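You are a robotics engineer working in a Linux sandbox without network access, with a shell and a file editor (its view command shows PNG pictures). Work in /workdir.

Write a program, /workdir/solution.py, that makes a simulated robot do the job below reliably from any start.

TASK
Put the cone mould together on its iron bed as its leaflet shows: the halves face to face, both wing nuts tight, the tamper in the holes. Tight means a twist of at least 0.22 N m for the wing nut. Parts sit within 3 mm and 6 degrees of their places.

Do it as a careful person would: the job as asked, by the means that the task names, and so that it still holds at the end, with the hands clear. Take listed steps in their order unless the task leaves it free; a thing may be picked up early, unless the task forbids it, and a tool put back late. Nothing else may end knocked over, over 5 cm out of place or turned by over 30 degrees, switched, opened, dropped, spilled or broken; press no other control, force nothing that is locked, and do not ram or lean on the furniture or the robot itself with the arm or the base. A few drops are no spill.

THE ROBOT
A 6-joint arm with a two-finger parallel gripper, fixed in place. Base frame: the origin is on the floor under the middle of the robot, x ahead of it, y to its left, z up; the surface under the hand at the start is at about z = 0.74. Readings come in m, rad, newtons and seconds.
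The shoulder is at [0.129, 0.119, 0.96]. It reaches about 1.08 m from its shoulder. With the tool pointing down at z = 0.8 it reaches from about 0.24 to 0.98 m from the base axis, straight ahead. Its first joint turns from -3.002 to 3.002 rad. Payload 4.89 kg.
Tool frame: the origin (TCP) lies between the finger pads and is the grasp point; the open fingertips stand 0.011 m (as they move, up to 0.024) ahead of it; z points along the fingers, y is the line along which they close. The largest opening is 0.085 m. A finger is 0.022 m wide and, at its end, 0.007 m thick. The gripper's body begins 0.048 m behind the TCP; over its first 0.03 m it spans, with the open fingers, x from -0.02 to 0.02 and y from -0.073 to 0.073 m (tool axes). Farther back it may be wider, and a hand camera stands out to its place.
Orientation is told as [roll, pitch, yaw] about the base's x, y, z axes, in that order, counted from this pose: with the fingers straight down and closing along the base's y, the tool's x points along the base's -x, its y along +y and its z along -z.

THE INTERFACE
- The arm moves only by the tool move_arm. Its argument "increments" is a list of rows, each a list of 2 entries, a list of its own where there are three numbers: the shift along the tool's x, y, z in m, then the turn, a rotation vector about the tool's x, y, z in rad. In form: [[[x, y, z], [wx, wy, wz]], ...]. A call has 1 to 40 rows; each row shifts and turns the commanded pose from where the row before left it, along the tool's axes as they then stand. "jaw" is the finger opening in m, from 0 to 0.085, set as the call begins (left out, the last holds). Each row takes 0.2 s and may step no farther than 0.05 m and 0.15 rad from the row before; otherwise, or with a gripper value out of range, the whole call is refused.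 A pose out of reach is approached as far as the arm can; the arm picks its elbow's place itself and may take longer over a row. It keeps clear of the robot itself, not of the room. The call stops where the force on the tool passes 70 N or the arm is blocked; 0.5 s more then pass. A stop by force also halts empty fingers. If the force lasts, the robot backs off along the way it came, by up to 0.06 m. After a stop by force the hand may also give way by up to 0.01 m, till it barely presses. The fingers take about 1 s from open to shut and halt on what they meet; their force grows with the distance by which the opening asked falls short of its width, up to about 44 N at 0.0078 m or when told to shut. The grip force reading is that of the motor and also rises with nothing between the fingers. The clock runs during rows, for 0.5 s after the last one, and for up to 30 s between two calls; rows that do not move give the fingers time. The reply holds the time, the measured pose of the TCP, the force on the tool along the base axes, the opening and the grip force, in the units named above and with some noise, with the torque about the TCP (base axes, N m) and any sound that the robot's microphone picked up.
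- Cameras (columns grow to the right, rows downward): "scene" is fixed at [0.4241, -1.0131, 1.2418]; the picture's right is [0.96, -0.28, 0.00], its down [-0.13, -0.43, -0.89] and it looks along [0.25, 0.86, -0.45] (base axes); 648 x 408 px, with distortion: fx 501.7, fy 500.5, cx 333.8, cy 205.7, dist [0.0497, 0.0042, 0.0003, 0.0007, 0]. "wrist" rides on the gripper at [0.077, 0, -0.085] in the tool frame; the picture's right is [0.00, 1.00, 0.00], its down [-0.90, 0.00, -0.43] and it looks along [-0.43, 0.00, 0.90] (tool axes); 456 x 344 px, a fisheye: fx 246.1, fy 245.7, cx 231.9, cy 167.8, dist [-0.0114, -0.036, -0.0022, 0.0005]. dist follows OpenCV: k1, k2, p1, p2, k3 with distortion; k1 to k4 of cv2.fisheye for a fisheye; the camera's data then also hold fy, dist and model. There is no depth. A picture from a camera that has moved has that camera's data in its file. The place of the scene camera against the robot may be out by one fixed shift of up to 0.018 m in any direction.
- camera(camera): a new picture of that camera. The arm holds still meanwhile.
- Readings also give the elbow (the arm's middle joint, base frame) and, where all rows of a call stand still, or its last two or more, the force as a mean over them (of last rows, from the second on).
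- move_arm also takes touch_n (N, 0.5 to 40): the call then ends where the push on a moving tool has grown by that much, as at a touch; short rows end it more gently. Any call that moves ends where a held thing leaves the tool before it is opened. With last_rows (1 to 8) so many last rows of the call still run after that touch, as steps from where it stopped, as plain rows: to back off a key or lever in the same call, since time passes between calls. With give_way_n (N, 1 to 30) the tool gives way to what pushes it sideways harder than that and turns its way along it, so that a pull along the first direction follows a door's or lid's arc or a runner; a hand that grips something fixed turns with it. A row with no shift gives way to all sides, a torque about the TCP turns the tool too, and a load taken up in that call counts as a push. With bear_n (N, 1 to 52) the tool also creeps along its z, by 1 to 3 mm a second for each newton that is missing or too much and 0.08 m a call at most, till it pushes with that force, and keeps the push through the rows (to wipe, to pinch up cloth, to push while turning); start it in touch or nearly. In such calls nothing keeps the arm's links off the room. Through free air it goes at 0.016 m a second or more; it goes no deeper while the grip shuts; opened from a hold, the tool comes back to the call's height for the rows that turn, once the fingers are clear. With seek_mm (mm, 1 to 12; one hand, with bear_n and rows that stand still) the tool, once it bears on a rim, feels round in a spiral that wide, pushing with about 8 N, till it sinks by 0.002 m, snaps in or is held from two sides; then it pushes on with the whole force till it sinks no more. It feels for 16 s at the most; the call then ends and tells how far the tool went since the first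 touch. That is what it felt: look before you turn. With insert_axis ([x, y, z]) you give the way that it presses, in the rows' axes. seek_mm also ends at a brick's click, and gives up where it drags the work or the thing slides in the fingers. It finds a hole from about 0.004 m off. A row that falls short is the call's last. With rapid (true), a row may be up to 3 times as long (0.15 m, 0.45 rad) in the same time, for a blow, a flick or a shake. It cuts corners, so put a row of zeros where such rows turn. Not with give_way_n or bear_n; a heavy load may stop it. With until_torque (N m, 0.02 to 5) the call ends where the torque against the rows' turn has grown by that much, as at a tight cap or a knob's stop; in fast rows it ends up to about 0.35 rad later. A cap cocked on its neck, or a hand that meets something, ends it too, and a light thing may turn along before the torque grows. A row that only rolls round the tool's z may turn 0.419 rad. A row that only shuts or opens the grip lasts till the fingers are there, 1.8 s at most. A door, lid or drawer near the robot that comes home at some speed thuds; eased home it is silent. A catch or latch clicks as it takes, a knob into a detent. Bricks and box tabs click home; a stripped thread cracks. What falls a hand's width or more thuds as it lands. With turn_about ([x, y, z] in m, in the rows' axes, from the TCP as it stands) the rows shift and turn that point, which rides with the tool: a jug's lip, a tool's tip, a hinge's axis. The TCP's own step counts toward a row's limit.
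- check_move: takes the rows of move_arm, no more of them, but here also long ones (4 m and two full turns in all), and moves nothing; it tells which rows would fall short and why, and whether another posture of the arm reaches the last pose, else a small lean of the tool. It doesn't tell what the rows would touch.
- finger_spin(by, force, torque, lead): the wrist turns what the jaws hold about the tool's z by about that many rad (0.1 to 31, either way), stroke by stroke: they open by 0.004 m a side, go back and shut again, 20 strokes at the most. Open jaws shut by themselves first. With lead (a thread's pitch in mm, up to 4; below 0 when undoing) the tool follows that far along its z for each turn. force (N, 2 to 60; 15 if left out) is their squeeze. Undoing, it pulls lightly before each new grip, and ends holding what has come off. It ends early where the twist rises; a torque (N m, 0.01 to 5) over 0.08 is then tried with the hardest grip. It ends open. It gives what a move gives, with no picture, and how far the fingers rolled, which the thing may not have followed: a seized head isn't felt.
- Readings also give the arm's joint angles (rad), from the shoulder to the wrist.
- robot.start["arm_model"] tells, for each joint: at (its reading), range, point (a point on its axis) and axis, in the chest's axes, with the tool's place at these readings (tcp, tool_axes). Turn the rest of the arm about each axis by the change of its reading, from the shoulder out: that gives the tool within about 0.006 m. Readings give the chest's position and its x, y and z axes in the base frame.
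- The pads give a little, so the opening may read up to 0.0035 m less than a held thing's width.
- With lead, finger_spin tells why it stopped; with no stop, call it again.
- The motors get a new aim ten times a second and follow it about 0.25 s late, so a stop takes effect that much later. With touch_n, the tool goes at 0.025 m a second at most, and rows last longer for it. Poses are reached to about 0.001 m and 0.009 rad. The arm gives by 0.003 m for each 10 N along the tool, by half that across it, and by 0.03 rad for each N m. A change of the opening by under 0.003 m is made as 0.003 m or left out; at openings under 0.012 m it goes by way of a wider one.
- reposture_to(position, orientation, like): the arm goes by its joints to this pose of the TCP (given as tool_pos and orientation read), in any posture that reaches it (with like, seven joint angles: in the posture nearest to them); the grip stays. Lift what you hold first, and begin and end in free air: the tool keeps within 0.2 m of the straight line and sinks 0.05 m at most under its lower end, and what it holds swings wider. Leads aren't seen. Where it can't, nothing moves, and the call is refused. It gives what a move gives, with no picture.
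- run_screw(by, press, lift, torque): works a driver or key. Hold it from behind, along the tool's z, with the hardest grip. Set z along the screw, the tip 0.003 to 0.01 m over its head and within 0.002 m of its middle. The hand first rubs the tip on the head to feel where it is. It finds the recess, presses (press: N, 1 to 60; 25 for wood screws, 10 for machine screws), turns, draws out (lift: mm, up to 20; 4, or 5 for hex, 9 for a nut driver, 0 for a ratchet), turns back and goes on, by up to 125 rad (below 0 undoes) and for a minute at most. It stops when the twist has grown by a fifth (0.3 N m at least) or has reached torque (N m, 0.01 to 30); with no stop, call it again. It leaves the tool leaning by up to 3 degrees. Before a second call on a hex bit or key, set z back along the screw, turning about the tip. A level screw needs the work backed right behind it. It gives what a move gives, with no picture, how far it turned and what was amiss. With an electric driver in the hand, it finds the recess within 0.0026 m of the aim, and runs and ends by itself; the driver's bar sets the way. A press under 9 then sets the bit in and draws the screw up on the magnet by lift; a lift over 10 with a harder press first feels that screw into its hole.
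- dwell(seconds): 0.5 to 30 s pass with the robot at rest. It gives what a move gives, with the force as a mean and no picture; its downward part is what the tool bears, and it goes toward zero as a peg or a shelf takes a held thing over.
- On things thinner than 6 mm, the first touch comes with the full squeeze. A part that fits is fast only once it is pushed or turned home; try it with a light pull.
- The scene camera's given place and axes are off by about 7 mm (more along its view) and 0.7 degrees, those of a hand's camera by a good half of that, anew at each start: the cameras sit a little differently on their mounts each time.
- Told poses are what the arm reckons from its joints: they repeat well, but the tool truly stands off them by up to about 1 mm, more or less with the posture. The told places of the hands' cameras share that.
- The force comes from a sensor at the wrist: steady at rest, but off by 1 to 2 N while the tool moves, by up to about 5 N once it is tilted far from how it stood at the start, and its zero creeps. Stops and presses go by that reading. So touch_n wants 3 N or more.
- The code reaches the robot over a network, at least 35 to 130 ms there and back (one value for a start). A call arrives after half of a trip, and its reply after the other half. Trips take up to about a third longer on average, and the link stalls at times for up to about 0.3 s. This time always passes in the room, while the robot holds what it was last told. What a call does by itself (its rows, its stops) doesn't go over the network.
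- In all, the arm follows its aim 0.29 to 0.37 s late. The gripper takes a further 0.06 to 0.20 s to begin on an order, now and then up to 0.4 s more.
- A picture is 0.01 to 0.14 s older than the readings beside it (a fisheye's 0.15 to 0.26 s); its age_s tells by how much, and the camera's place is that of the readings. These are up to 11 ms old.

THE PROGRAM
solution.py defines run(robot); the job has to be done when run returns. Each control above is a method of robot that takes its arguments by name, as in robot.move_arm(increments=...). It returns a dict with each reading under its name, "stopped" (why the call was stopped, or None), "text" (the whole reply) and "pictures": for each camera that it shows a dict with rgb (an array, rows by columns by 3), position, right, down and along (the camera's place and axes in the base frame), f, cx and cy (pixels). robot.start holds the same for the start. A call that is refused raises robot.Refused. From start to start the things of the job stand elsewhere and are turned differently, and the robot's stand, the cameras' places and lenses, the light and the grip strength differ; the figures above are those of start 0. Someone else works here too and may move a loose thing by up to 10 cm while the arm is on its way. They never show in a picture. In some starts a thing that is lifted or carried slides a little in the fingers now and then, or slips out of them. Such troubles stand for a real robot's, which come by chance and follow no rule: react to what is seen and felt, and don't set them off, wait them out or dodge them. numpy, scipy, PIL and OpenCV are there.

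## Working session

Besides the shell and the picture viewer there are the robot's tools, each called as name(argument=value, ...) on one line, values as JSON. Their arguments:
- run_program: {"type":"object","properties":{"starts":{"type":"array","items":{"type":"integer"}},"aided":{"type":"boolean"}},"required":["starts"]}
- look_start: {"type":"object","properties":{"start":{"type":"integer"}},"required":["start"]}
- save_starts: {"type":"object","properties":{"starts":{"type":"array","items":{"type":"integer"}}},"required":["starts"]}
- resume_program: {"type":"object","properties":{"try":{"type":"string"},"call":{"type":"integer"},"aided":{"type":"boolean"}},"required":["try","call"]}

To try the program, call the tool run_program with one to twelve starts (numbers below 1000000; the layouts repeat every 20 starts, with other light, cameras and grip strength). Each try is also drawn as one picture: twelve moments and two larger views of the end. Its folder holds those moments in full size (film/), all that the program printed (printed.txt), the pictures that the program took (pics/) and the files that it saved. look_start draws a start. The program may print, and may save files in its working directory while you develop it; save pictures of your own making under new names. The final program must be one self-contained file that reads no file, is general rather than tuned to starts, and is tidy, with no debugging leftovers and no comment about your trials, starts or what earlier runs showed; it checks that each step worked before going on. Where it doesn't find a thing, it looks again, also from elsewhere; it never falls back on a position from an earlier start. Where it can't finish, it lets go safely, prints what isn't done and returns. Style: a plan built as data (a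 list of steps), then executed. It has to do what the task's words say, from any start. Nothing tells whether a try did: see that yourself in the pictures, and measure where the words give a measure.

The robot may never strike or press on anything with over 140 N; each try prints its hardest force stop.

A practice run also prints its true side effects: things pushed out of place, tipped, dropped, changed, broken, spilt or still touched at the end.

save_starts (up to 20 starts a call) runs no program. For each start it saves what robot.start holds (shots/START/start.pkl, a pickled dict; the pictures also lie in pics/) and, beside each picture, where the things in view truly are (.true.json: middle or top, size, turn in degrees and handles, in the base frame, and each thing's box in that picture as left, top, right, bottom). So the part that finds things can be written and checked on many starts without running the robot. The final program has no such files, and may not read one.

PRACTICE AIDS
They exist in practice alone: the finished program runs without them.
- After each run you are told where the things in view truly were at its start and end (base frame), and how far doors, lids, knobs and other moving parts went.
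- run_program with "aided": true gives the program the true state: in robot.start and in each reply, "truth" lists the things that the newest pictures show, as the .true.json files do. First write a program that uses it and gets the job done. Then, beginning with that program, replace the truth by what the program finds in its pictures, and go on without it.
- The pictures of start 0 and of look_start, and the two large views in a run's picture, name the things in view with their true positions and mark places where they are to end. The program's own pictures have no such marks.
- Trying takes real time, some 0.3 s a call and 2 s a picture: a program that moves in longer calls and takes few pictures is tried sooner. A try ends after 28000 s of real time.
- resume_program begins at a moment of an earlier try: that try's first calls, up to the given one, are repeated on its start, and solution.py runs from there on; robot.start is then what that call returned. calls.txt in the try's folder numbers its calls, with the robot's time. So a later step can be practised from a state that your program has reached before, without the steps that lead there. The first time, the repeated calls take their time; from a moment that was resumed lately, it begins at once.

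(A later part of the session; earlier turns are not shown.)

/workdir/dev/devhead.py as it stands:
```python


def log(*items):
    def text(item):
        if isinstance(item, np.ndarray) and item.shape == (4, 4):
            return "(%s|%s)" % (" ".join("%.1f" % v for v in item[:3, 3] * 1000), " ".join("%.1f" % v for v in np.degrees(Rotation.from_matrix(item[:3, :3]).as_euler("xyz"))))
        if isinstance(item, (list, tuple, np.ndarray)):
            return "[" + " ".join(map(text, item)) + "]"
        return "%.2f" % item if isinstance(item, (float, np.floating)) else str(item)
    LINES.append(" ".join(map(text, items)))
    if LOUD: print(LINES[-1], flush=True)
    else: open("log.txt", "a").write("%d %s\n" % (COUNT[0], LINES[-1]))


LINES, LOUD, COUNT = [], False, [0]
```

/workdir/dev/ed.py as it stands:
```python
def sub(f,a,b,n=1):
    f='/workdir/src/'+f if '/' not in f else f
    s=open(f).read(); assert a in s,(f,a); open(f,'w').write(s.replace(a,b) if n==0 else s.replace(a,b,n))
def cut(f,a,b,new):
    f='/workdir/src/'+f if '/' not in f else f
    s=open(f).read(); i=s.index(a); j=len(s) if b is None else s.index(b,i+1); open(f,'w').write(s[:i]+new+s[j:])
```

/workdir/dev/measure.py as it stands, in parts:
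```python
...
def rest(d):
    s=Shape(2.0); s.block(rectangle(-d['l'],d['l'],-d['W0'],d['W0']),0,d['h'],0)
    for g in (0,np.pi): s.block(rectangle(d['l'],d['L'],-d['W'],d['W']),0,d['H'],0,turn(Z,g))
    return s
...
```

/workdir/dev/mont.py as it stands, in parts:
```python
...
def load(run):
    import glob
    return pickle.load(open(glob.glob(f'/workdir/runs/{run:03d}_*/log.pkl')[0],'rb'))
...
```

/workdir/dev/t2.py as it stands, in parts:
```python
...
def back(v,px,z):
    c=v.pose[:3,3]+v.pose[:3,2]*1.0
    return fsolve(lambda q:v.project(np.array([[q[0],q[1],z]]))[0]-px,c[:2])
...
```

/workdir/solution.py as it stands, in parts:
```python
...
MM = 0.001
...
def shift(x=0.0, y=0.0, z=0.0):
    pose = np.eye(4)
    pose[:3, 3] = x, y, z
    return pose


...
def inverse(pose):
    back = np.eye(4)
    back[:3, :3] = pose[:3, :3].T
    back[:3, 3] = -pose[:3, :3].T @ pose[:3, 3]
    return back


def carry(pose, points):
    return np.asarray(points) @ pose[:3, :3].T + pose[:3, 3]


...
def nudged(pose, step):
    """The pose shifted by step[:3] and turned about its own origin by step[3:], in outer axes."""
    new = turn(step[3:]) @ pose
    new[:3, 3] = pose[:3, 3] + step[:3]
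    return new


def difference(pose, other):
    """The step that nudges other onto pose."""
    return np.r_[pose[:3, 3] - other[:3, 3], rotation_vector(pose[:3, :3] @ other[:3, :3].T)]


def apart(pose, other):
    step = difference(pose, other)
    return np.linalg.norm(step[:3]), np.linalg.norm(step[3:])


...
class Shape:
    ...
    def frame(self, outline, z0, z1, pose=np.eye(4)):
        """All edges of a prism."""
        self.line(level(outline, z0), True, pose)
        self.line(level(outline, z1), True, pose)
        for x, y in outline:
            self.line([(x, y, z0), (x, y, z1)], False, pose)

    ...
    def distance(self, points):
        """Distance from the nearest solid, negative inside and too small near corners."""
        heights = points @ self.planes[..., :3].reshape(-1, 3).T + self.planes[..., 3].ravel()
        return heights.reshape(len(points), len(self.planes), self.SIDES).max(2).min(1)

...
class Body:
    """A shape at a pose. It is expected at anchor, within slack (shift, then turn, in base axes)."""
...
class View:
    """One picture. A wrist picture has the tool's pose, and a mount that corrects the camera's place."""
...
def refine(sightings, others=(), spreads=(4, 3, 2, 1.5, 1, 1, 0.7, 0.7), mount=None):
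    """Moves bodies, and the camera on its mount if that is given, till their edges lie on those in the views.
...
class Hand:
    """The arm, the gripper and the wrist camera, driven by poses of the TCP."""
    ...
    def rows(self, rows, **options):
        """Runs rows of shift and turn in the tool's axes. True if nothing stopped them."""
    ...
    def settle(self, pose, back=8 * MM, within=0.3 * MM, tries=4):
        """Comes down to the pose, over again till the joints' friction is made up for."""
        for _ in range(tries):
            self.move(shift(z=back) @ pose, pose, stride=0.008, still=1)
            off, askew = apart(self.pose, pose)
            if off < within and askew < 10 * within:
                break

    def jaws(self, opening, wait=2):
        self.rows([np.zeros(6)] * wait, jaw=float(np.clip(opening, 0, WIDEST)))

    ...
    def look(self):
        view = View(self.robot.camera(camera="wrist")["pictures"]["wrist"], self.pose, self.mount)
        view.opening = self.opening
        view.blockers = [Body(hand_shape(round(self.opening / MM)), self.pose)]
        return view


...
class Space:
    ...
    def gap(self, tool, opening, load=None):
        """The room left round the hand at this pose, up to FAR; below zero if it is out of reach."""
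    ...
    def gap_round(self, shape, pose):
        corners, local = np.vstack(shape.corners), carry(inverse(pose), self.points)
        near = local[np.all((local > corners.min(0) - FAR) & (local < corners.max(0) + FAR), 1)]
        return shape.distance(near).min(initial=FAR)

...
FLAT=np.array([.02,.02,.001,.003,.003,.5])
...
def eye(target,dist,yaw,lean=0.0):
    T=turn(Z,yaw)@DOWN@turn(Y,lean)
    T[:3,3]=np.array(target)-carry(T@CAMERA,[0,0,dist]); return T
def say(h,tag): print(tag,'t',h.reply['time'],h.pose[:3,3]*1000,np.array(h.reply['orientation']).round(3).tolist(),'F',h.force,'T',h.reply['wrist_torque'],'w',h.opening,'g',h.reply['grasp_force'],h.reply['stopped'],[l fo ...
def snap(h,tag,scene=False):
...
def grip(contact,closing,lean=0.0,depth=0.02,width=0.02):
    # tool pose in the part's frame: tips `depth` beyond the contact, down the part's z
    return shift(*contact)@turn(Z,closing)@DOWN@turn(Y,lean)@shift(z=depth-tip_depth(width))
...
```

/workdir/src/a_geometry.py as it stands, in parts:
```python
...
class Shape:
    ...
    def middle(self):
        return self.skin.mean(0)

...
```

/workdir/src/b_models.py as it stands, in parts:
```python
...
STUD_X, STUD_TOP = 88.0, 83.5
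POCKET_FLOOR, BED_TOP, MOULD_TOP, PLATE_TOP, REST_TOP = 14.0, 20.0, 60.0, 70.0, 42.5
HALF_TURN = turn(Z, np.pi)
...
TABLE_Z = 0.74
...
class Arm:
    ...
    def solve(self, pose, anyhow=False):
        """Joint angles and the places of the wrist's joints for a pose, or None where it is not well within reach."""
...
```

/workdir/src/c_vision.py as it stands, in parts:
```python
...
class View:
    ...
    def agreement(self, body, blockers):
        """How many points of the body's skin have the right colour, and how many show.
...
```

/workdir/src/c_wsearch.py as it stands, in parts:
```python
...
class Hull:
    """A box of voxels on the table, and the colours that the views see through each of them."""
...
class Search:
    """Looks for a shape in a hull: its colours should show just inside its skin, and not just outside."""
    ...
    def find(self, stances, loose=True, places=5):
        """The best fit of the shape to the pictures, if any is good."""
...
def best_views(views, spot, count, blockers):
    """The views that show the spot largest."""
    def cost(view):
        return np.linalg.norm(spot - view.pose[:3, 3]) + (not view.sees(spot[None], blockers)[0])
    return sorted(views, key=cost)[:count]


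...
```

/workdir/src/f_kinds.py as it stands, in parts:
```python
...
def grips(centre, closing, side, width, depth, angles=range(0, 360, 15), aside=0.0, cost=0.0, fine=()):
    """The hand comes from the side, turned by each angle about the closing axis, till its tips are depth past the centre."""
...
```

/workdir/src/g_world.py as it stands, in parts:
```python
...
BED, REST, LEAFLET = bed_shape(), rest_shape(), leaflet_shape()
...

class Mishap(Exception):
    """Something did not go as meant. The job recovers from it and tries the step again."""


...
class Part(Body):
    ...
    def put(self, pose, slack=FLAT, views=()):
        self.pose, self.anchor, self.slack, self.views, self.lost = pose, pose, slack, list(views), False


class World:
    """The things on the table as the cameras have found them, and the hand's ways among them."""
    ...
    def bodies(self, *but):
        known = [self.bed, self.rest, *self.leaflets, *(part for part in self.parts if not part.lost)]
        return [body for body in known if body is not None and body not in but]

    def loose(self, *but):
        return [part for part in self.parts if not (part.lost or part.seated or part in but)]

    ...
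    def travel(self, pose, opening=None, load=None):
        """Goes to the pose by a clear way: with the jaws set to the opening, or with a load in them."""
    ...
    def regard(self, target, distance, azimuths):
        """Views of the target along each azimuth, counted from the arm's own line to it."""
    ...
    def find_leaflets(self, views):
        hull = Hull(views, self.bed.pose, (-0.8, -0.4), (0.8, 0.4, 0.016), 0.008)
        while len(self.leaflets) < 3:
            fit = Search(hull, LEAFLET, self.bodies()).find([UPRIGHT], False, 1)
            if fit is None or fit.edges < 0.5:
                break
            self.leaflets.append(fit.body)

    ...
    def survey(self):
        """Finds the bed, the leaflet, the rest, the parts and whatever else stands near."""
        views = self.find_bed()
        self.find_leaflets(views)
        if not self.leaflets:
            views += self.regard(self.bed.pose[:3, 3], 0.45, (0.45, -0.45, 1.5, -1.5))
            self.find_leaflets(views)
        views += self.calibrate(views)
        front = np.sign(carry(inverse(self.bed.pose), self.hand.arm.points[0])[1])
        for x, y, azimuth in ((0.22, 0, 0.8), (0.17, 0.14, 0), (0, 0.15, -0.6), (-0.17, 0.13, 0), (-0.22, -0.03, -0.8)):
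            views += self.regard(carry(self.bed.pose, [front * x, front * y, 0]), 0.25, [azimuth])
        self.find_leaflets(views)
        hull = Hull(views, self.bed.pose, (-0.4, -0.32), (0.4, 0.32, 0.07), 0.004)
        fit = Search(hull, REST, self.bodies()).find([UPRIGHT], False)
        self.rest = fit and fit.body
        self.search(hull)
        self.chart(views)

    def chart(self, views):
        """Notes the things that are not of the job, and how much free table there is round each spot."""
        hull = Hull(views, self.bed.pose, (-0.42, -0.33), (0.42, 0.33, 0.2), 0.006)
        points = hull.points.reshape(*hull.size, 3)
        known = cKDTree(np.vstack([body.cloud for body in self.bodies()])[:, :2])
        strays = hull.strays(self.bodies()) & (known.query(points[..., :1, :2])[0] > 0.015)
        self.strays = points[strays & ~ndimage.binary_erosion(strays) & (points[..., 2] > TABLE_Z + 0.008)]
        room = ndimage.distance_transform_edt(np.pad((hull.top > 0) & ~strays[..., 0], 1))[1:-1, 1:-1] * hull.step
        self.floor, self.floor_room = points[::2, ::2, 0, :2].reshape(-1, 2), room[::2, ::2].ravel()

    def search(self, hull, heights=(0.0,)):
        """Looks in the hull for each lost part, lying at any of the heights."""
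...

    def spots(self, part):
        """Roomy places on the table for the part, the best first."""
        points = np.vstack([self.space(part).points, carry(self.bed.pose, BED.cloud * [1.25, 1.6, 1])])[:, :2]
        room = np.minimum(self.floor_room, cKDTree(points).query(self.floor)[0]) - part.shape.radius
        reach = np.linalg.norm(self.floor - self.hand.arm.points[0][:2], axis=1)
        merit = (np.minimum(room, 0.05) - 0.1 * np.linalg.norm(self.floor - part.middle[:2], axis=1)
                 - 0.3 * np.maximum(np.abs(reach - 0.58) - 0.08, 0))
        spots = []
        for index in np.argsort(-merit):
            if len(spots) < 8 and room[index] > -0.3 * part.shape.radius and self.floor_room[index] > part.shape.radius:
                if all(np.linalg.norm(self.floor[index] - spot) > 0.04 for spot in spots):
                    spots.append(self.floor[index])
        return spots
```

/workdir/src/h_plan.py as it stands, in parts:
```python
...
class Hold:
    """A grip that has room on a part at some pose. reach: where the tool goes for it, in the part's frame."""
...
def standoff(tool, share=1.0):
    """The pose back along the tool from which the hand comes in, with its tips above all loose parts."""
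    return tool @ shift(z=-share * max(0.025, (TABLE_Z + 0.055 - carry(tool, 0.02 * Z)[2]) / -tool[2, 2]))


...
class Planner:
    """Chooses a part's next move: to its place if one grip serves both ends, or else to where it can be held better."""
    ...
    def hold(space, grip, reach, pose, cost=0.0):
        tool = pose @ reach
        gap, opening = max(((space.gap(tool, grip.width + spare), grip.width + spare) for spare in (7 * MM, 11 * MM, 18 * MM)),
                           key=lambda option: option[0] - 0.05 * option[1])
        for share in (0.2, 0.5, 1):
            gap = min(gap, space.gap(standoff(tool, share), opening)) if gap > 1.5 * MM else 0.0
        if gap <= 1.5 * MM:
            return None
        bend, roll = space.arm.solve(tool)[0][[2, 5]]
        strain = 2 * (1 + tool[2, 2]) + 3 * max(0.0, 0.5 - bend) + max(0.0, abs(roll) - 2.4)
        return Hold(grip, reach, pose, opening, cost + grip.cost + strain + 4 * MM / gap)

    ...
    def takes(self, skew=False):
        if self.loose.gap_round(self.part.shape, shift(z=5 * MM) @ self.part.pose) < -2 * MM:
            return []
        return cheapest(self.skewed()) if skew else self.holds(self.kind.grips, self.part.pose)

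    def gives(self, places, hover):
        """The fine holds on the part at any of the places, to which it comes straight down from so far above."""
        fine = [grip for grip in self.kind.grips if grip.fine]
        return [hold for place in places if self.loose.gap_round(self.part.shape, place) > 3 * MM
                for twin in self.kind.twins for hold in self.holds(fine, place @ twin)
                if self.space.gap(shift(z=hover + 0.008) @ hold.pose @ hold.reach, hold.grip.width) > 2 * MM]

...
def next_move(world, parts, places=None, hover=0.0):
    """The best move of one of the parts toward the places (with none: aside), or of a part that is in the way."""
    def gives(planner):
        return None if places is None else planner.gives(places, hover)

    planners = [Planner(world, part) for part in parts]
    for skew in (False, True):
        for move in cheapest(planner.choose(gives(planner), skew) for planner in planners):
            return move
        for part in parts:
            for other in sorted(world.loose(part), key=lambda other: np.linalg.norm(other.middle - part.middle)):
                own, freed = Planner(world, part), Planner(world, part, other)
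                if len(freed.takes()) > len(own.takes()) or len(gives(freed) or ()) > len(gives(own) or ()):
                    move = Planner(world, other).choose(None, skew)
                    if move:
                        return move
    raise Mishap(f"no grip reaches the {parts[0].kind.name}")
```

```bash
cd /workdir/dev; python - <<'EOF'
from ed import *
sub('h_plan.py','''                if len(freed.takes()) > len(own.takes()) or len(gives(freed) or ()) > len(gives(own) or ()):''','''                if len(freed.takes(skew)) > len(own.takes(skew)) or len(gives(freed) or ()) > len(gives(own) or ()):''')
sub('h_plan.py','''            for other in sorted(world.loose(part), key=lambda other: np.linalg.norm(other.middle - part.middle)):''','''            for other in sorted(world.loose(part), key=lambda other: np.linalg.norm(other.middle - part.middle))[:4]:''')
sub('h_plan.py','''    raise Mishap(f"no grip reaches the {parts[0].kind.name}")''','''    raise Mishap("no grip reaches the part" if parts else "the part was not found")''')
sub('h_plan.py','''        bend, roll = space.arm.solve(tool)[0][[2, 5]]
        strain = 2 * (1 + tool[2, 2]) + 3 * max(0.0, 0.5 - bend) + max(0.0, abs(roll) - 2.4)
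        return Hold(grip, reach, pose, opening, cost + grip.cost + strain + 4 * MM / gap)''','''        return Hold(grip, reach, pose, opening, cost + grip.cost + space.arm.strain(tool) + 4 * MM / gap)''')
open('/workdir/src/b_models.py','a').write('''
    def strain(self, pose):
        """Grows as the tool leans, the arm stretches and the last joint nears its stop."""
        bend, roll = self.solve(pose, True)[0][[2, 5]]
        return 2 * (1 + pose[2, 2]) + 3 * max(0.0, 0.5 - bend) + max(0.0, abs(roll) - 2.4)
''')
cut('g_world.py','        front = np.sign(','    def chart(','''        if carry(inverse(self.bed.pose), self.hand.arm.points[0])[1] > 0:
            self.bed = Body(BED, self.bed.pose @ HALF_TURN, FLAT)
        for x, y, azimuth in ((-0.22, 0, 0.8), (-0.17, -0.14, 0), (0, -0.15, -0.6), (0.17, -0.13, 0), (0.2, 0.04, -0.8)):
            views += self.regard(carry(self.bed.pose, [x, y, 0]), 0.25, [azimuth])
        self.find_leaflets(views)
        hull = Hull(views, self.bed.pose, (-0.4, -0.32), (0.4, 0.32, 0.07), 0.004)
        fit = Search(hull, REST, self.bodies()).find([UPRIGHT], False)
        self.rest = fit and fit.body
        self.search(hull)
        self.chart(views)
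        self.find_lost()

''')
sub('g_world.py','''    def spots(self, part):''','''    def find_lost(self):
        """Looks for the lost parts where they were last, and then all over the table."""
        for part in self.parts:
            if part.lost and part.pose[2, 3] > 0:
                spot = shift(*part.middle[:2], TABLE_Z)
                views = self.regard(spot[:3, 3], 0.23, (-1.0, 0, 1.0))
                if views:
                    self.notice(views)
                    hull = Hull(views, spot, (-0.2, -0.2), (0.2, 0.2, 0.12), 0.004)
                    self.search(hull)
                    self.search(hull, LEDGES)
        for azimuths in ((0.3, -1.2), (-0.3, 1.2)):
            if any(part.lost for part in self.parts):
                views = [view for y in (-0.17, 0.07) for x in (-0.22, 0, 0.2)
                         for view in self.regard(carry(self.bed.pose, [x, y, 0]), 0.24, azimuths)]
                self.notice(views)
                hull = Hull(views, self.bed.pose, (-0.4, -0.32), (0.4, 0.32, 0.12), 0.004)
                self.search(hull)
                self.search(hull, LEDGES)
                self.chart(views)

    def notice(self, views):
        """Marks the loose parts as lost that should show in the views, and don't."""
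        for part in self.loose():
            right, shown = sum(view.agreement(part, self.bodies()) for view in views)
            if shown > 25 and right < 0.25 * shown:
                log("vanished", part.kind.name, right, shown) #DEV
                part.lost = True

    def track(self, part, view):
        """Brings the part's pose up to date with a close view, unless it has been moved."""
        others, spot = self.bodies(part), shift(*part.middle[:2], TABLE_Z)
        here = Fit(Body(part.shape, part.pose, FLAT), [view], others, 2 * MM)
        hull = Hull([view], spot, (-0.14, -0.14), (0.14, 0.14, 0.07), 0.004)
        rival = Search(hull, part.shape, others).find([inverse(spot) @ part.pose], False, 1)
        log("track", part.kind.name, here.edges, here.colour, here.merit, difference(here.body.pose, part.pose) * 1000, rival and (rival.merit, np.linalg.norm(rival.body.middle - here.body.middle) * 1000)) #DEV
        elsewhere = rival and rival.merit > 1.3 * max(here.merit, 0) + 5
        part.lost = not here.good or bool(elsewhere)
        self.notice([view])
        if part.lost:
            raise Mishap(f"the {part.kind.name} is not where it was")
        part.views.append(view)
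        if part.slack is FLAT:
            part.pose = here.body.pose
        else:
            refine({part: best_views(part.views, part.middle, 4, others)}, others)

    def spots(self, part):''')
sub('g_world.py','''

class Mishap''','''LEDGES = np.array([POCKET_FLOOR, BED_TOP, REST_TOP, MOULD_TOP, PLATE_TOP]) * MM


class Mishap''')
EOF
cat > ../src/i_job.py <<'EOF'


# ------------------------------------------------------------------ picking and placing

IN_HAND = np.array([0.01, 1e-5, 0.01, 1e-4, 0.3, 1e-4])


class Mover:
    """Carries parts about, and watches that they stay in the fingers."""

    def __init__(self, world):
        self.world, self.hand = world, world.hand
        self.move = self.load = self.seen = self.origin = None

    def take(self, move):
        hand, part, hold = self.hand, move.part, move.take
        self.world.travel(standoff(part.pose @ hold.reach), hold.opening)
        self.world.track(part, hand.look())
        tool = part.pose @ hold.reach
        hand.move(standoff(tool, 0.9))
        part.lost = True
        if not hand.move(tool, stride=0.005, touch_n=7):
            raise Mishap(f"the fingers met something beside the {part.kind.name}")
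        hand.move(tool, still=1)
        self.origin = hand.pose
        hand.jaws(0, 1)
        log("shut", hand.opening * 1000, hold.grip.width * 1000, hand.reply["grasp_force"], difference(hand.pose, tool) * 1000, hand.force) #DEV
        if not -5 * MM < hand.opening - hold.grip.width < 3 * MM:
            hand.jaws(hold.opening)
            raise Mishap(f"the {part.kind.name} is not between the pads as it should be")
        slip = difference(inverse(hand.pose) @ part.pose @ hold.grip.pose, np.eye(4)) * (IN_HAND > 0.001)
        self.move, self.load = move, Body(part.shape, nudged(np.eye(4), slip) @ inverse(hold.grip.pose))
        self.seen = self.sight(self.load.pose).body.pose
        self.lift()

    def sight(self, pose, reach=0.0):
        """The load fitted to a new picture, in the tool's frame."""
        view = self.hand.look()
        fit = Fit(Body(self.load.shape, pose, IN_HAND), [View(view.picture, np.eye(4), view.opening, view.mount)], [], reach)
        log("sight", fit.edges, fit.colour, difference(fit.body.pose, pose)[[0, 2, 4]] * 1000, "w", self.hand.opening * 1000) #DEV
        return fit

    def holding(self):
        return self.load is not None and self.hand.opening > self.move.take.grip.width - 6 * MM

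    def lift(self):
        """Raises the load straight up till it is free of what it stood on."""
        space, pose = self.world.space(), self.hand.pose @ self.load.pose
        rise = next((rise for rise in np.arange(0.015, 0.075, 0.005)
                     if space.gap_round(self.load.shape, shift(z=rise) @ pose) > 1.5 * MM), 0.02)
        self.hand.move(shift(z=rise) @ self.hand.pose, stride=0.008, still=1)

    def bring(self, pose, hover):
        """Carries the load over the pose. Gives the tool's pose that puts it there, however it has slid."""
        self.world.travel(shift(z=hover + 0.008) @ pose @ inverse(self.load.pose), load=self.load)
        if not self.holding():
            raise Mishap(f"the {self.move.part.kind.name} has slipped out of the fingers")
        seen = self.sight(self.seen, 3 * MM).body.pose
        slide = seen @ inverse(self.seen)
        if np.linalg.norm(carry(slide @ self.load.pose, self.load.shape.cloud) - self.load.cloud, axis=1).mean() > 1.2 * MM:
            log("slid", slide) #DEV
            self.load.pose, self.seen = slide @ self.load.pose, seen
        return pose @ inverse(self.load.pose)

    def lower(self, tool, push, stride=0.003):
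        """Goes down to the pose and a little on, till it touches. Gives how far above the pose that is."""
        self.hand.move(shift(z=-0.004) @ tool, stride=stride, touch_n=push)
        log("lowered", difference(self.hand.pose, tool) * 1000, self.hand.force, self.hand.reply["stopped"]) #DEV
        return self.hand.pose[2, 3] - tool[2, 3]

    def insert(self, tool, hover, play=2 * MM):
        """Lets the load down to its place, feeling for the way in where it lands on a rim."""
        hand = self.hand
        hand.settle(shift(z=hover) @ tool)
        log("settled", difference(hand.pose, shift(z=hover) @ tool) * 1000) #DEV
        for _ in range(3):
            if self.lower(tool, 6) < play:
                return
            hand.rows([np.zeros(6)], bear_n=8, seek_mm=3, insert_axis=(-hand.pose[2, :3]).tolist())
            log("sought", difference(hand.pose, tool) * 1000, hand.reply["text"][-300:]) #DEV
            tool = shift(*(hand.pose - tool)[:2, 3]) @ tool
        if hand.pose[2, 3] - tool[2, 3] > play:
            raise Mishap(f"the {self.move.part.kind.name} does not go down to its place")

    def release(self, opening, pose):
        """Lets go of the part, which then lies at the pose, and draws back."""
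        self.hand.jaws(opening)
        self.move.part.put(pose)
        self.move = self.load = None
        self.hand.move(standoff(self.hand.pose), stride=0.01, still=1)

    def stage(self, move):
        """Carries out a move that sets its part down for a new grip."""
        log("STAGE", move.part.kind.name, move.cost, move.part.pose @ move.take.reach, "->", move.give.pose @ move.give.reach) #DEV
        self.take(move)
        tool = self.bring(move.give.pose, 0.012)
        self.hand.move(shift(z=0.008) @ tool, stride=0.004, touch_n=6)
        if self.lower(tool, 3, 0.002) > 6 * MM:
            raise Mishap(f"something lies where the {move.part.kind.name} was to be set down")
        self.release(move.give.opening, move.result)

    def fetch(self, kind, places, hover):
        """Takes a loose part of the kind with a grip that serves at one of the places, in as many moves as that needs."""
        for _ in range(6):
            move = next_move(self.world, [part for part in self.world.loose() if part.kind is kind], places, hover)
            if move.result is None:
                log("FETCH", kind.name, move.cost, move.part.pose @ move.take.reach, "->", move.give.pose @ move.give.reach) #DEV
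                self.take(move)
                return move
            self.stage(move)
        raise Mishap(f"no grip takes the {kind.name} to its place")

    def let_go(self):
        """Puts back what is held, and draws the hand out of whatever it is in."""
        if self.load is not None:
            self.move.part.pose = self.hand.pose @ self.load.pose
        if self.holding():
            self.lift()
            self.world.travel(shift(z=0.02) @ self.origin, load=self.load)
            self.lower(self.origin, 4)
            self.release(self.move.take.opening, self.hand.pose @ self.load.pose)
        else:
            self.move = self.load = None
            self.hand.move(standoff(self.hand.pose), stride=0.01, still=1)
EOF
cat > ../src/k_job.py <<'EOF'


# ------------------------------------------------------------------ the job

@dataclass(frozen=True, eq=False)
class Place:
    """Where a part belongs, in the bed's frame. It is let down from hover above, and let go at entry if that is given."""
    kind: Kind
    pose: np.ndarray
    hover: float
    entry: np.ndarray = None


PLAY = shift(x=-0.7 * MM)
FAR_HALF = Place(HALF, shift(z=POCKET_FLOOR * MM), 0.009, PLAY @ shift(z=POCKET_FLOOR * MM))
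NEAR_HALF = Place(HALF, HALF_TURN @ FAR_HALF.pose, 0.009, PLAY @ HALF_TURN @ shift(0, 0.0195, BED_TOP * MM))
RIGHT_CLAMP = Place(CLAMP, shift(STUD_X * MM, 0, BED_TOP * MM), 0.066)
LEFT_CLAMP = Place(CLAMP, HALF_TURN @ RIGHT_CLAMP.pose, 0.066)
ON_STUDS = Place(PLATE, shift(z=MOULD_TOP * MM), 0.026)
IN_HOLES = Place(TAMPER, shift(z=PLATE_TOP * MM), 0.038)
BOTH_HALVES = grips((0, 0, 30), Y, Z, 32, 6, [0]) + grips((0, 0, 30), Y, Z, 32, 3, (15, -15))


class Job:
    """The steps of the plan. Each checks its own result, and may be begun again after a mishap."""

    def __init__(self, robot):
        self.hand = Hand(robot)
        self.world = World(self.hand)
        self.mover = Mover(self.world)
        self.seated = {}

    def survey(self):
        self.world.survey()

    def lay_out(self):
        """Moves nuts away that the growing mould would hem in, and brings the tamper to where its bar can be gripped."""
        world = self.world
        for part in world.loose():
            if part.kind is NUT and BED.distance(carry(inverse(world.bed.pose), part.cloud)).min() < 0.03:
                self.mover.stage(next_move(world, [part]))
        for part in world.loose():
            for _ in range(4 if part.kind is TAMPER else 0):
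                if not any(hold.grip.fine for hold in Planner(world, part).takes()):
                    self.mover.stage(next_move(world, [part]))

    def confirm(self, place, pose, views):
        """Checks in the views that the place's part is at the pose; if it is not, it counts as lost."""
        part = self.seated[place]
        fit = Fit(Body(part.shape, part.pose, FREE, part.pose), views, self.world.bodies(part), 2 * MM)
        log("confirm", part.kind.name, fit.edges, fit.colour, difference(inverse(self.world.bed.pose) @ fit.body.pose, inverse(self.world.bed.pose) @ part.pose) * 1000) #DEV
        off, askew = np.linalg.norm(fit.body.middle - part.middle), apart(fit.body.pose, part.pose)[1]
        if not fit.good or off > 2.8 * MM or askew > 0.09:
            part.lost, part.seated = True, False
            del self.seated[place]
            raise Mishap(f"the {part.kind.name} does not sit at its place")

    def fit(self, place):
        """Puts a part of the place's kind there."""
        mover, bed = self.mover, self.world.bed.pose
        pose = bed @ (place.pose if place.entry is None else place.entry)
        move = mover.fetch(place.kind, [pose], place.hover)
        mover.insert(mover.bring(move.give.pose, place.hover), place.hover)
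        mover.release(move.give.opening, move.give.pose)
        self.seated[place], move.part.seated = move.part, True
        self.confirm(place, pose, self.world.regard(move.part.middle, 0.2, (-0.5, 0.5)))

    def pinch_halves(self, opening):
        """Brings the open fingers down on either side of both halves."""
        space = self.world.space()
        tools = [self.world.bed.pose @ grip.pose for grip in BOTH_HALVES]
        tools = [tool for tool in tools if min(space.gap(pose, opening) for pose in (tool, tool @ shift(z=-0.05))) > MM]
        if not tools:
            raise Mishap("the fingers have no room round the halves")
        tool = min(tools, key=self.hand.arm.strain)
        self.world.travel(tool @ shift(z=-0.05), opening)
        if not self.hand.move(tool, stride=0.005, touch_n=7):
            raise Mishap("the fingers met something beside the halves")
        self.hand.settle(tool)

    def close_halves(self):
        """Sweeps the near half off the rim and against the far one."""
        hand = self.hand
        self.pinch_halves(0.081)
        for opening in (0.066, 0.056, 0.046, 0.038, 0, 0.042, 0):
            hand.jaws(opening)
        width = hand.opening
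        log("halves", width * 1000) #DEV
        hand.jaws(0.044)
        hand.move(hand.pose @ shift(z=-0.05), stride=0.01)
        for place in (FAR_HALF, NEAR_HALF):
            self.seated[place].put(self.world.bed.pose @ PLAY @ place.pose)
        views = self.world.regard(self.seated[FAR_HALF].middle, 0.2, (-0.5, 0.5))
        for place in (NEAR_HALF, FAR_HALF):
            self.confirm(place, None, views)

    def shove_halves(self):
        """Slides both halves up to the right clamp, which makes room for the left one."""
        hand = self.hand
        self.pinch_halves(0.044)
        hand.jaws(0)
        start = hand.pose
        hand.move(shift(*0.008 * self.world.bed.pose[:3, 0]) @ hand.pose, stride=0.001, touch_n=22)
        log("shoved", carry(inverse(self.world.bed.pose), hand.pose[:3, 3]) * 1000, carry(inverse(self.world.bed.pose), start[:3, 3]) * 1000, hand.force, hand.reply["stopped"]) #DEV
        hand.jaws(0.044)
        hand.move(hand.pose @ shift(z=-0.05), stride=0.01)
        for place in (FAR_HALF, NEAR_HALF):
            self.seated[place].put(self.world.bed.pose @ inverse(PLAY) @ place.pose)

    def recover(self):
        self.mover.let_go()
        if self.world.floor is not None:
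            self.world.find_lost()
EOF
cat > ../src/z_run.py <<'EOF'


PLAN = [
    ("find the bed and the parts", Job.survey),
    ("lay the nuts and the tamper ready", Job.lay_out),
    ("stand the first half in the bed", Job.fit, FAR_HALF),
    ("stand the second half before it", Job.fit, NEAR_HALF),
    ("close the halves face to face", Job.close_halves),
    ("put on the first end clamp", Job.fit, RIGHT_CLAMP),
    ("slide the halves up to it", Job.shove_halves),
    ("put on the second end clamp", Job.fit, LEFT_CLAMP),
    ("put on the filling plate", Job.fit, ON_STUDS),
]


def run(robot):
    job = Job(robot)
    for index, (words, action, *details) in enumerate(PLAN):
        if index < FIRST[0]: job = restore(job); continue #DEV
        log("==", index, words, "t", job.hand.reply["time"]); store(job, index) #DEV
        for _ in range(3):
            try:
                action(job, *details)
                break
            except Mishap as mishap:
                print(f"While trying to {words}: {mishap}.")
                log("MISHAP", mishap) #DEV
                job.recover()
        else:
            print("Not done: " + "; ".join(step[0] for step in PLAN[index:]) + ".")
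            return
    store(job, len(PLAN)) #DEV
    print("The mould is put together.")
EOF
cat >> devhead.py <<'EOF'
FIRST, STATE = [0], [None]
import pickle, base64, zlib, traceback, time as _time


def pack(job):
    W = job.world
    index = lambda p: W.parts.index(p)
    names = {id(v): k for k, v in globals().items() if isinstance(v, Place)}
    return dict(mount=job.hand.mount, bed=W.bed and W.bed.pose, rest=W.rest and W.rest.pose, leaflets=[l.pose for l in W.leaflets],
                strays=np.float32(W.strays), floor=W.floor if W.floor is None else np.float32(W.floor), room=W.floor_room if W.floor is None else np.float32(W.floor_room),
                parts=[(p.pose, p.lost, p.seated) for p in W.parts], seated={names[id(k)]: index(p) for k, p in job.seated.items()},
                extra=getattr(job, "extra", None))


def store(job, index):
    if not LOUD: pickle.dump((COUNT[0], pack(job)), open("state%d.pkl" % index, "wb"))


def restore(job):
    S = pickle.loads(zlib.decompress(base64.b85decode(STATE[0]))); W = job.world
    job.hand.mount[:] = S["mount"]; W.bed = Body(BED, S["bed"], FLAT); W.rest = Body(REST, S["rest"], FLAT); W.leaflets = [Body(LEAFLET, T, FLAT) for T in S["leaflets"]]
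    W.strays, W.floor, W.floor_room = np.float64(S["strays"]), np.float64(S["floor"]), np.float64(S["room"])
    for p, (T, lost, seated) in zip(W.parts, S["parts"]): p.put(T); p.lost, p.seated = lost, seated
    job.seated = {globals()[k]: W.parts[i] for k, i in S["seated"].items()}
    return job


class Recorder:
    def __init__(self, robot):
        self.robot, self.start, self.Refused, self.calls = robot, robot.start, robot.Refused, []

    def __getattr__(self, name):
        def call(**args):
            reply = getattr(self.robot, name)(**args); COUNT[0] += 1
            kept = dict(reply); kept["pictures"] = {k: dict(p, rgb=cv2.imencode(".png", p["rgb"])[1]) for k, p in reply.get("pictures", {}).items()} if name == "camera" else {}
            self.calls.append((name, args, kept))
            if reply.get("stopped") and not args.get("touch_n") and not args.get("until_torque"): log("STOP", name, reply["stopped"])
            for line in reply.get("text", "").split("\n"):
                if "hear" in line or "sound" in line or "short" in line: log("TEXT", line[:200])
            return reply
        return call


class Replay:
    def __init__(self, path):
        self.start, self.calls = pickle.load(open(path, "rb")); self.at = 0; self.Refused = ValueError

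    def __getattr__(self, name):
        def call(**args):
            was, _, reply = self.calls[self.at]; self.at += 1; COUNT[0] = self.at
            assert was == name, (self.at, was, name)
            return dict(reply, pictures={k: dict(p, rgb=cv2.imdecode(p["rgb"], -1)) for k, p in reply["pictures"].items()})
        return call
EOF
cat > devtail.py <<'EOF'


_run = run


def run(robot):
    rec = Recorder(robot); t0 = _time.process_time()
    try:
        _run(rec)
    except Exception:
        print(traceback.format_exc()[-900:])
    finally:
        print("calls", COUNT[0], "cpu %.0f" % (_time.process_time() - t0))
        pickle.dump((rec.start, rec.calls), open("rec.pkl", "wb"))
EOF
cat > build.sh <<'EOF'
#!/bin/bash
# build.sh [extra.py ...] : development build;  RUN=dir STEP=n resumes from a stored state
cd /workdir; cat src/[a-z]_*.py dev/devhead.py > solution.py
if [ -n "$RUN" ]; then python - <<EOP
import pickle,zlib,base64,glob
n,S=pickle.load(open(glob.glob('/workdir/runs/$RUN*/state$STEP.pkl')[0],'rb')); print('call',n)
open('/workdir/solution.py','a').write('\nFIRST[0]=$STEP; COUNT[0]=%d; STATE[0]=%r\n'%(n,base64.b85encode(zlib.compress(pickle.dumps(S)))))
EOP
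fi
cat "$@" dev/devtail.py >> solution.py </dev/null; python -c "import solution"
EOF
bash build.sh; wc /workdir/solution.py
```

```text
 1755 10528 88763 /workdir/solution.py
```

run_program(starts=[0])

```text
start 0: the program ran to its end; ended at 409 s after 184 calls; force stops 0; side effects: none; picture: runs/017_start0/film.png
truly, at the start (base frame, m): mould half middle [0.864, -0.247, 0.763], turned -113.0 degrees; end clamp middle [0.668, -0.332, 0.757], turned 66.0 degrees; mould half middle [0.68, -0.062, 0.763], turned 178.0 degrees; end clamp middle [0.865, -0.431, 0.757], turned -178.0 degrees; filling plate middle [0.571, -0.45, 0.745], turned -81.0 degrees; pin tamper middle [0.571, -0.141, 0.749], turned 88.0 degrees; wing nut middle [0.724, -0.508, 0.748], turned -52.0 degrees; wing nut middle [0.677, -0.409, 0.748], turned 125.0 degrees; cork middle [0.57, 0.0, 0.75], turned -90.0 degrees; match holder middle [0.645, 0.04, 0.768], turned -90.0 degrees; cork middle [0.57, 0.06, 0.75], turned -90.0 degrees; cork middle [0.57, 0.12, 0.75], turned -90.0 degrees; brass burner middle [0.645, 0.14, 0.768], turned -90.0 degrees; sliding lid middle [0.765, 0.047, 0.75], turned -90.0 degrees; cork middle [0.57, 0.18, 0.75], turned -90.0 degrees
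truly, at the end (base frame, m): mould half middle [0.767, -0.34, 0.777], turned 90.0 degrees; end clamp middle [0.775, -0.413, 0.777], turned -90.0 degrees; mould half middle [0.783, -0.34, 0.777], turned -90.0 degrees; end clamp middle [0.775, -0.268, 0.777], turned 90.0 degrees; filling plate middle [0.775, -0.34, 0.805], turned 90.0 degrees; pin tamper middle [0.775, -0.159, 0.775], turned -179.0 degrees; wing nut middle [0.724, -0.508, 0.748], turned -52.0 degrees; wing nut middle [0.677, -0.409, 0.748], turned 125.0 degrees; mould leaflet middle [1.022, -0.302, 0.873], turned -88.0 degrees; sliding lid middle [0.765, 0.047, 0.75], turned -90.0 degrees; cork middle [0.57, 0.0, 0.75], turned -90.0 degrees; match holder middle [0.645, 0.04, 0.768], turned -90.0 degrees
While trying to put on the second end clamp: the end clamp is not where it was.
The mould is put together.
calls 184 cpu 61
```

```bash
cd /workdir; cut -c1-230 runs/017_start0/log.txt | grep -v search
```

```text
0 == 0 find the bed and the parts t 0.00
7 bed 0.69 0.88 (775.2 -339.9 740.0|0.0 -0.0 -90.0)
15 calibrated [0.62 0.90] (775.1 -339.9 740.0|0.0 -0.0 -89.9) [-0.61 1.15 0.58 -2.50 0.97 -1.53]
25 == 1 lay the nuts and the tamper ready t 41.50
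25 STAGE pin tamper 14.16 (559.9 -140.8 767.3|-180.0 -20.0 178.2) -> (775.0 -184.8 782.7|-180.0 35.0 -89.8)
27 track pin tamper 0.57 0.92 71.71 [-0.07 0.11 0.00 0.00 -0.00 -0.92] [71.97 0.01]
31 shut 28.40 28.20 43.80 [0.07 0.37 -0.00 6.51 -2.27 0.53] [1.40 1.40 0.30]
32 sight 0.45 0.82 [0.23 -0.19 -39.04] w 28.40
35 sight 0.49 0.58 [-0.33 0.21 44.36] w 28.40
37 lowered [-0.50 0.17 0.05 3.10 -5.71 -1.85] [-0.10 -0.30 0.10] stopped in row 7: the force on the tool changed by as much as was asked; the commanded pose now lies on the row's line, as far along as the tool got
39 == 2 stand the first half in the bed t 84.70
39 FETCH mould half 0.89 (679.8 -62.4 788.5|180.0 0.0 178.4) -> (783.1 -339.2 802.5|-180.0 -0.0 -89.9)
41 track mould half 0.68 0.92 70.73 [-0.19 0.46 -0.00 0.00 0.00 4.96] [70.72 0.00]
45 shut 16.00 16.00 44.10 [0.29 0.39 0.15 -0.12 -5.00 0.13] [0.60 -0.30 0.30]
46 sight 0.61 0.90 [-0.42 0.58 -3.76] w 16.00
49 sight 0.69 0.86 [0.22 -0.42 3.33] w 16.00
53 settled [-0.15 0.69 0.40 -2.99 -3.01 0.65]
54 lowered [-0.05 -0.81 1.90 5.01 -4.99 2.62] [-0.40 -0.10 -5.80] stopped in row 5: the force on the tool changed by as much as was asked; the commanded pose now lies on the row's line, as far along as the tool got
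60 confirm mould half 0.68 0.78 [1.25 0.73 -0.34 -6.09 -0.98 -0.27]
60 == 3 stand the second half before it t 128.40
60 FETCH mould half 2.04 (863.9 -246.9 788.5|-180.0 0.0 -112.4) -> (747.6 -339.2 808.5|180.0 0.0 90.1)
62 track mould half 0.81 0.92 97.95 [0.29 -0.41 -0.00 0.00 -0.00 -2.63] [98.09 0.00]
66 shut 16.00 16.00 43.90 [-0.60 -0.67 0.45 -0.84 -7.23 1.23] [0.20 -0.30 0.50]
67 sight 0.56 0.90 [-0.24 0.20 -1.89] w 16.00
70 sight 0.51 0.78 [-0.31 0.41 -5.94] w 16.00
74 settled [0.65 -0.12 0.10 2.00 2.01 4.25]
75 lowered [-0.45 0.38 0.20 -0.01 -7.00 -6.74] [-0.30 -0.70 -4.50] stopped in row 5: the force on the tool changed by as much as was asked; the commanded pose now lies on the row's line, as far along as the tool got
81 confirm mould half 0.93 0.88 [0.17 -0.09 -0.28 2.99 -0.52 -5.09]
81 == 4 close the halves face to face t 164.50
94 halves 32.00
100 confirm mould half 0.86 0.68 [0.52 0.35 -0.02 20.01 -3.35 1.46]
100 confirm mould half 0.88 0.74 [1.30 -0.91 -0.20 -17.73 -2.82 0.54]
100 == 5 put on the first end clamp t 207.00
100 FETCH end clamp 0.87 (669.9 -327.3 775.6|-180.0 0.0 -113.8) -> (775.2 -417.9 795.6|180.0 0.0 90.1)
102 track end clamp 0.67 0.91 71.01 [-0.12 -0.16 -0.00 0.00 -0.00 -2.62] [70.89 0.00]
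102 vanished pin tamper 0.00 37.00
106 shut 47.90 47.60 43.10 [0.42 -0.04 0.13 -2.64 -1.01 -0.76] [-1.20 -0.20 0.80]
107 sight 0.54 0.90 [-0.44 0.82 -0.48] w 47.90
110 sight 0.53 0.90 [0.05 0.01 0.70] w 47.90
114 settled [-0.07 0.12 0.50 2.00 2.00 -3.75]
115 lowered [0.03 -0.28 -0.10 2.00 2.00 -3.75] [0.10 0.70 0.80] stopped in row 24: the force on the tool changed by as much as was asked; the commanded pose now lies on the row's line, as far along as the tool got
121 confirm end clamp 0.58 0.94 [-0.11 -0.57 -0.48 -5.37 9.61 -4.57]
121 == 6 slide the halves up to it t 250.20
129 shoved [0.31 -0.05 47.50] [-0.49 -0.15 47.40] [-2.40 18.30 2.40] None
131 == 7 put on the second end clamp t 275.70
131 FETCH end clamp 1.01 (854.6 -431.2 774.9|-180.0 15.0 -177.7) -> (774.9 -257.1 794.9|180.0 15.0 90.1)
133 track end clamp 0.23 0.00 -23.31 [6.59 -0.07 -0.00 -0.00 0.00 -37.92] [60.42 86.70]
133 MISHAP the end clamp is not where it was
140 FETCH end clamp 1.01 (849.8 -518.6 774.9|-180.0 -15.0 9.0) -> (774.9 -257.1 794.9|-180.0 -15.0 -89.9)
142 track end clamp 0.86 0.93 99.73 [0.12 -0.40 -0.00 -0.00 0.00 2.79] [99.63 0.00]
142 vanished pin tamper 3.01 85.00
146 shut 47.90 47.60 43.50 [-0.20 -0.55 0.46 -5.06 0.99 7.30] [-0.60 -0.60 -0.40]
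147 sight 0.64 0.90 [-0.52 0.05 -6.60] w 47.90
151 sight 0.58 0.93 [-0.00 0.08 2.24] w 47.90
155 settled [0.38 0.89 -0.40 -1.98 -1.94 1.17]
156 lowered [0.18 -0.51 0.00 -1.98 -0.00 0.66] [0.00 0.10 0.50] stopped in row 24: the force on the tool changed by as much as was asked; the commanded pose now lies on the row's line, as far along as the tool got
162 confirm end clamp 0.70 0.97 [0.17 0.28 -0.31 9.49 13.53 -0.48]
162 == 8 put on the filling plate t 360.50
162 FETCH filling plate 0.88 (571.4 -449.6 763.9|180.0 0.0 98.7) -> (775.1 -339.9 823.9|-180.0 -0.0 -89.9)
164 track filling plate 0.83 0.99 211.48 [-0.29 0.19 -0.00 -0.00 -0.00 0.45] [211.05 0.00]
168 shut 42.00 41.80 42.50 [0.42 0.57 0.80 -1.67 -2.28 -0.17] [-0.50 0.20 0.20]
169 sight 0.73 0.00 [-0.01 0.15 -4.38] w 42.00
173 sight 0.64 0.00 [-0.02 -0.04 -3.95] w 42.00
177 settled [0.05 -0.41 -0.01 2.00 0.01 5.66]
178 lowered [-0.35 -0.21 -0.31 -6.00 2.00 -3.35] [0.20 0.30 -1.10] stopped in row 10: the force on the tool changed by as much as was asked; the commanded pose now lies on the row's line, as far along as the tool got
184 confirm filling plate 0.77 0.97 [-0.44 0.14 -1.03 44.55 4.03 -0.44]
```

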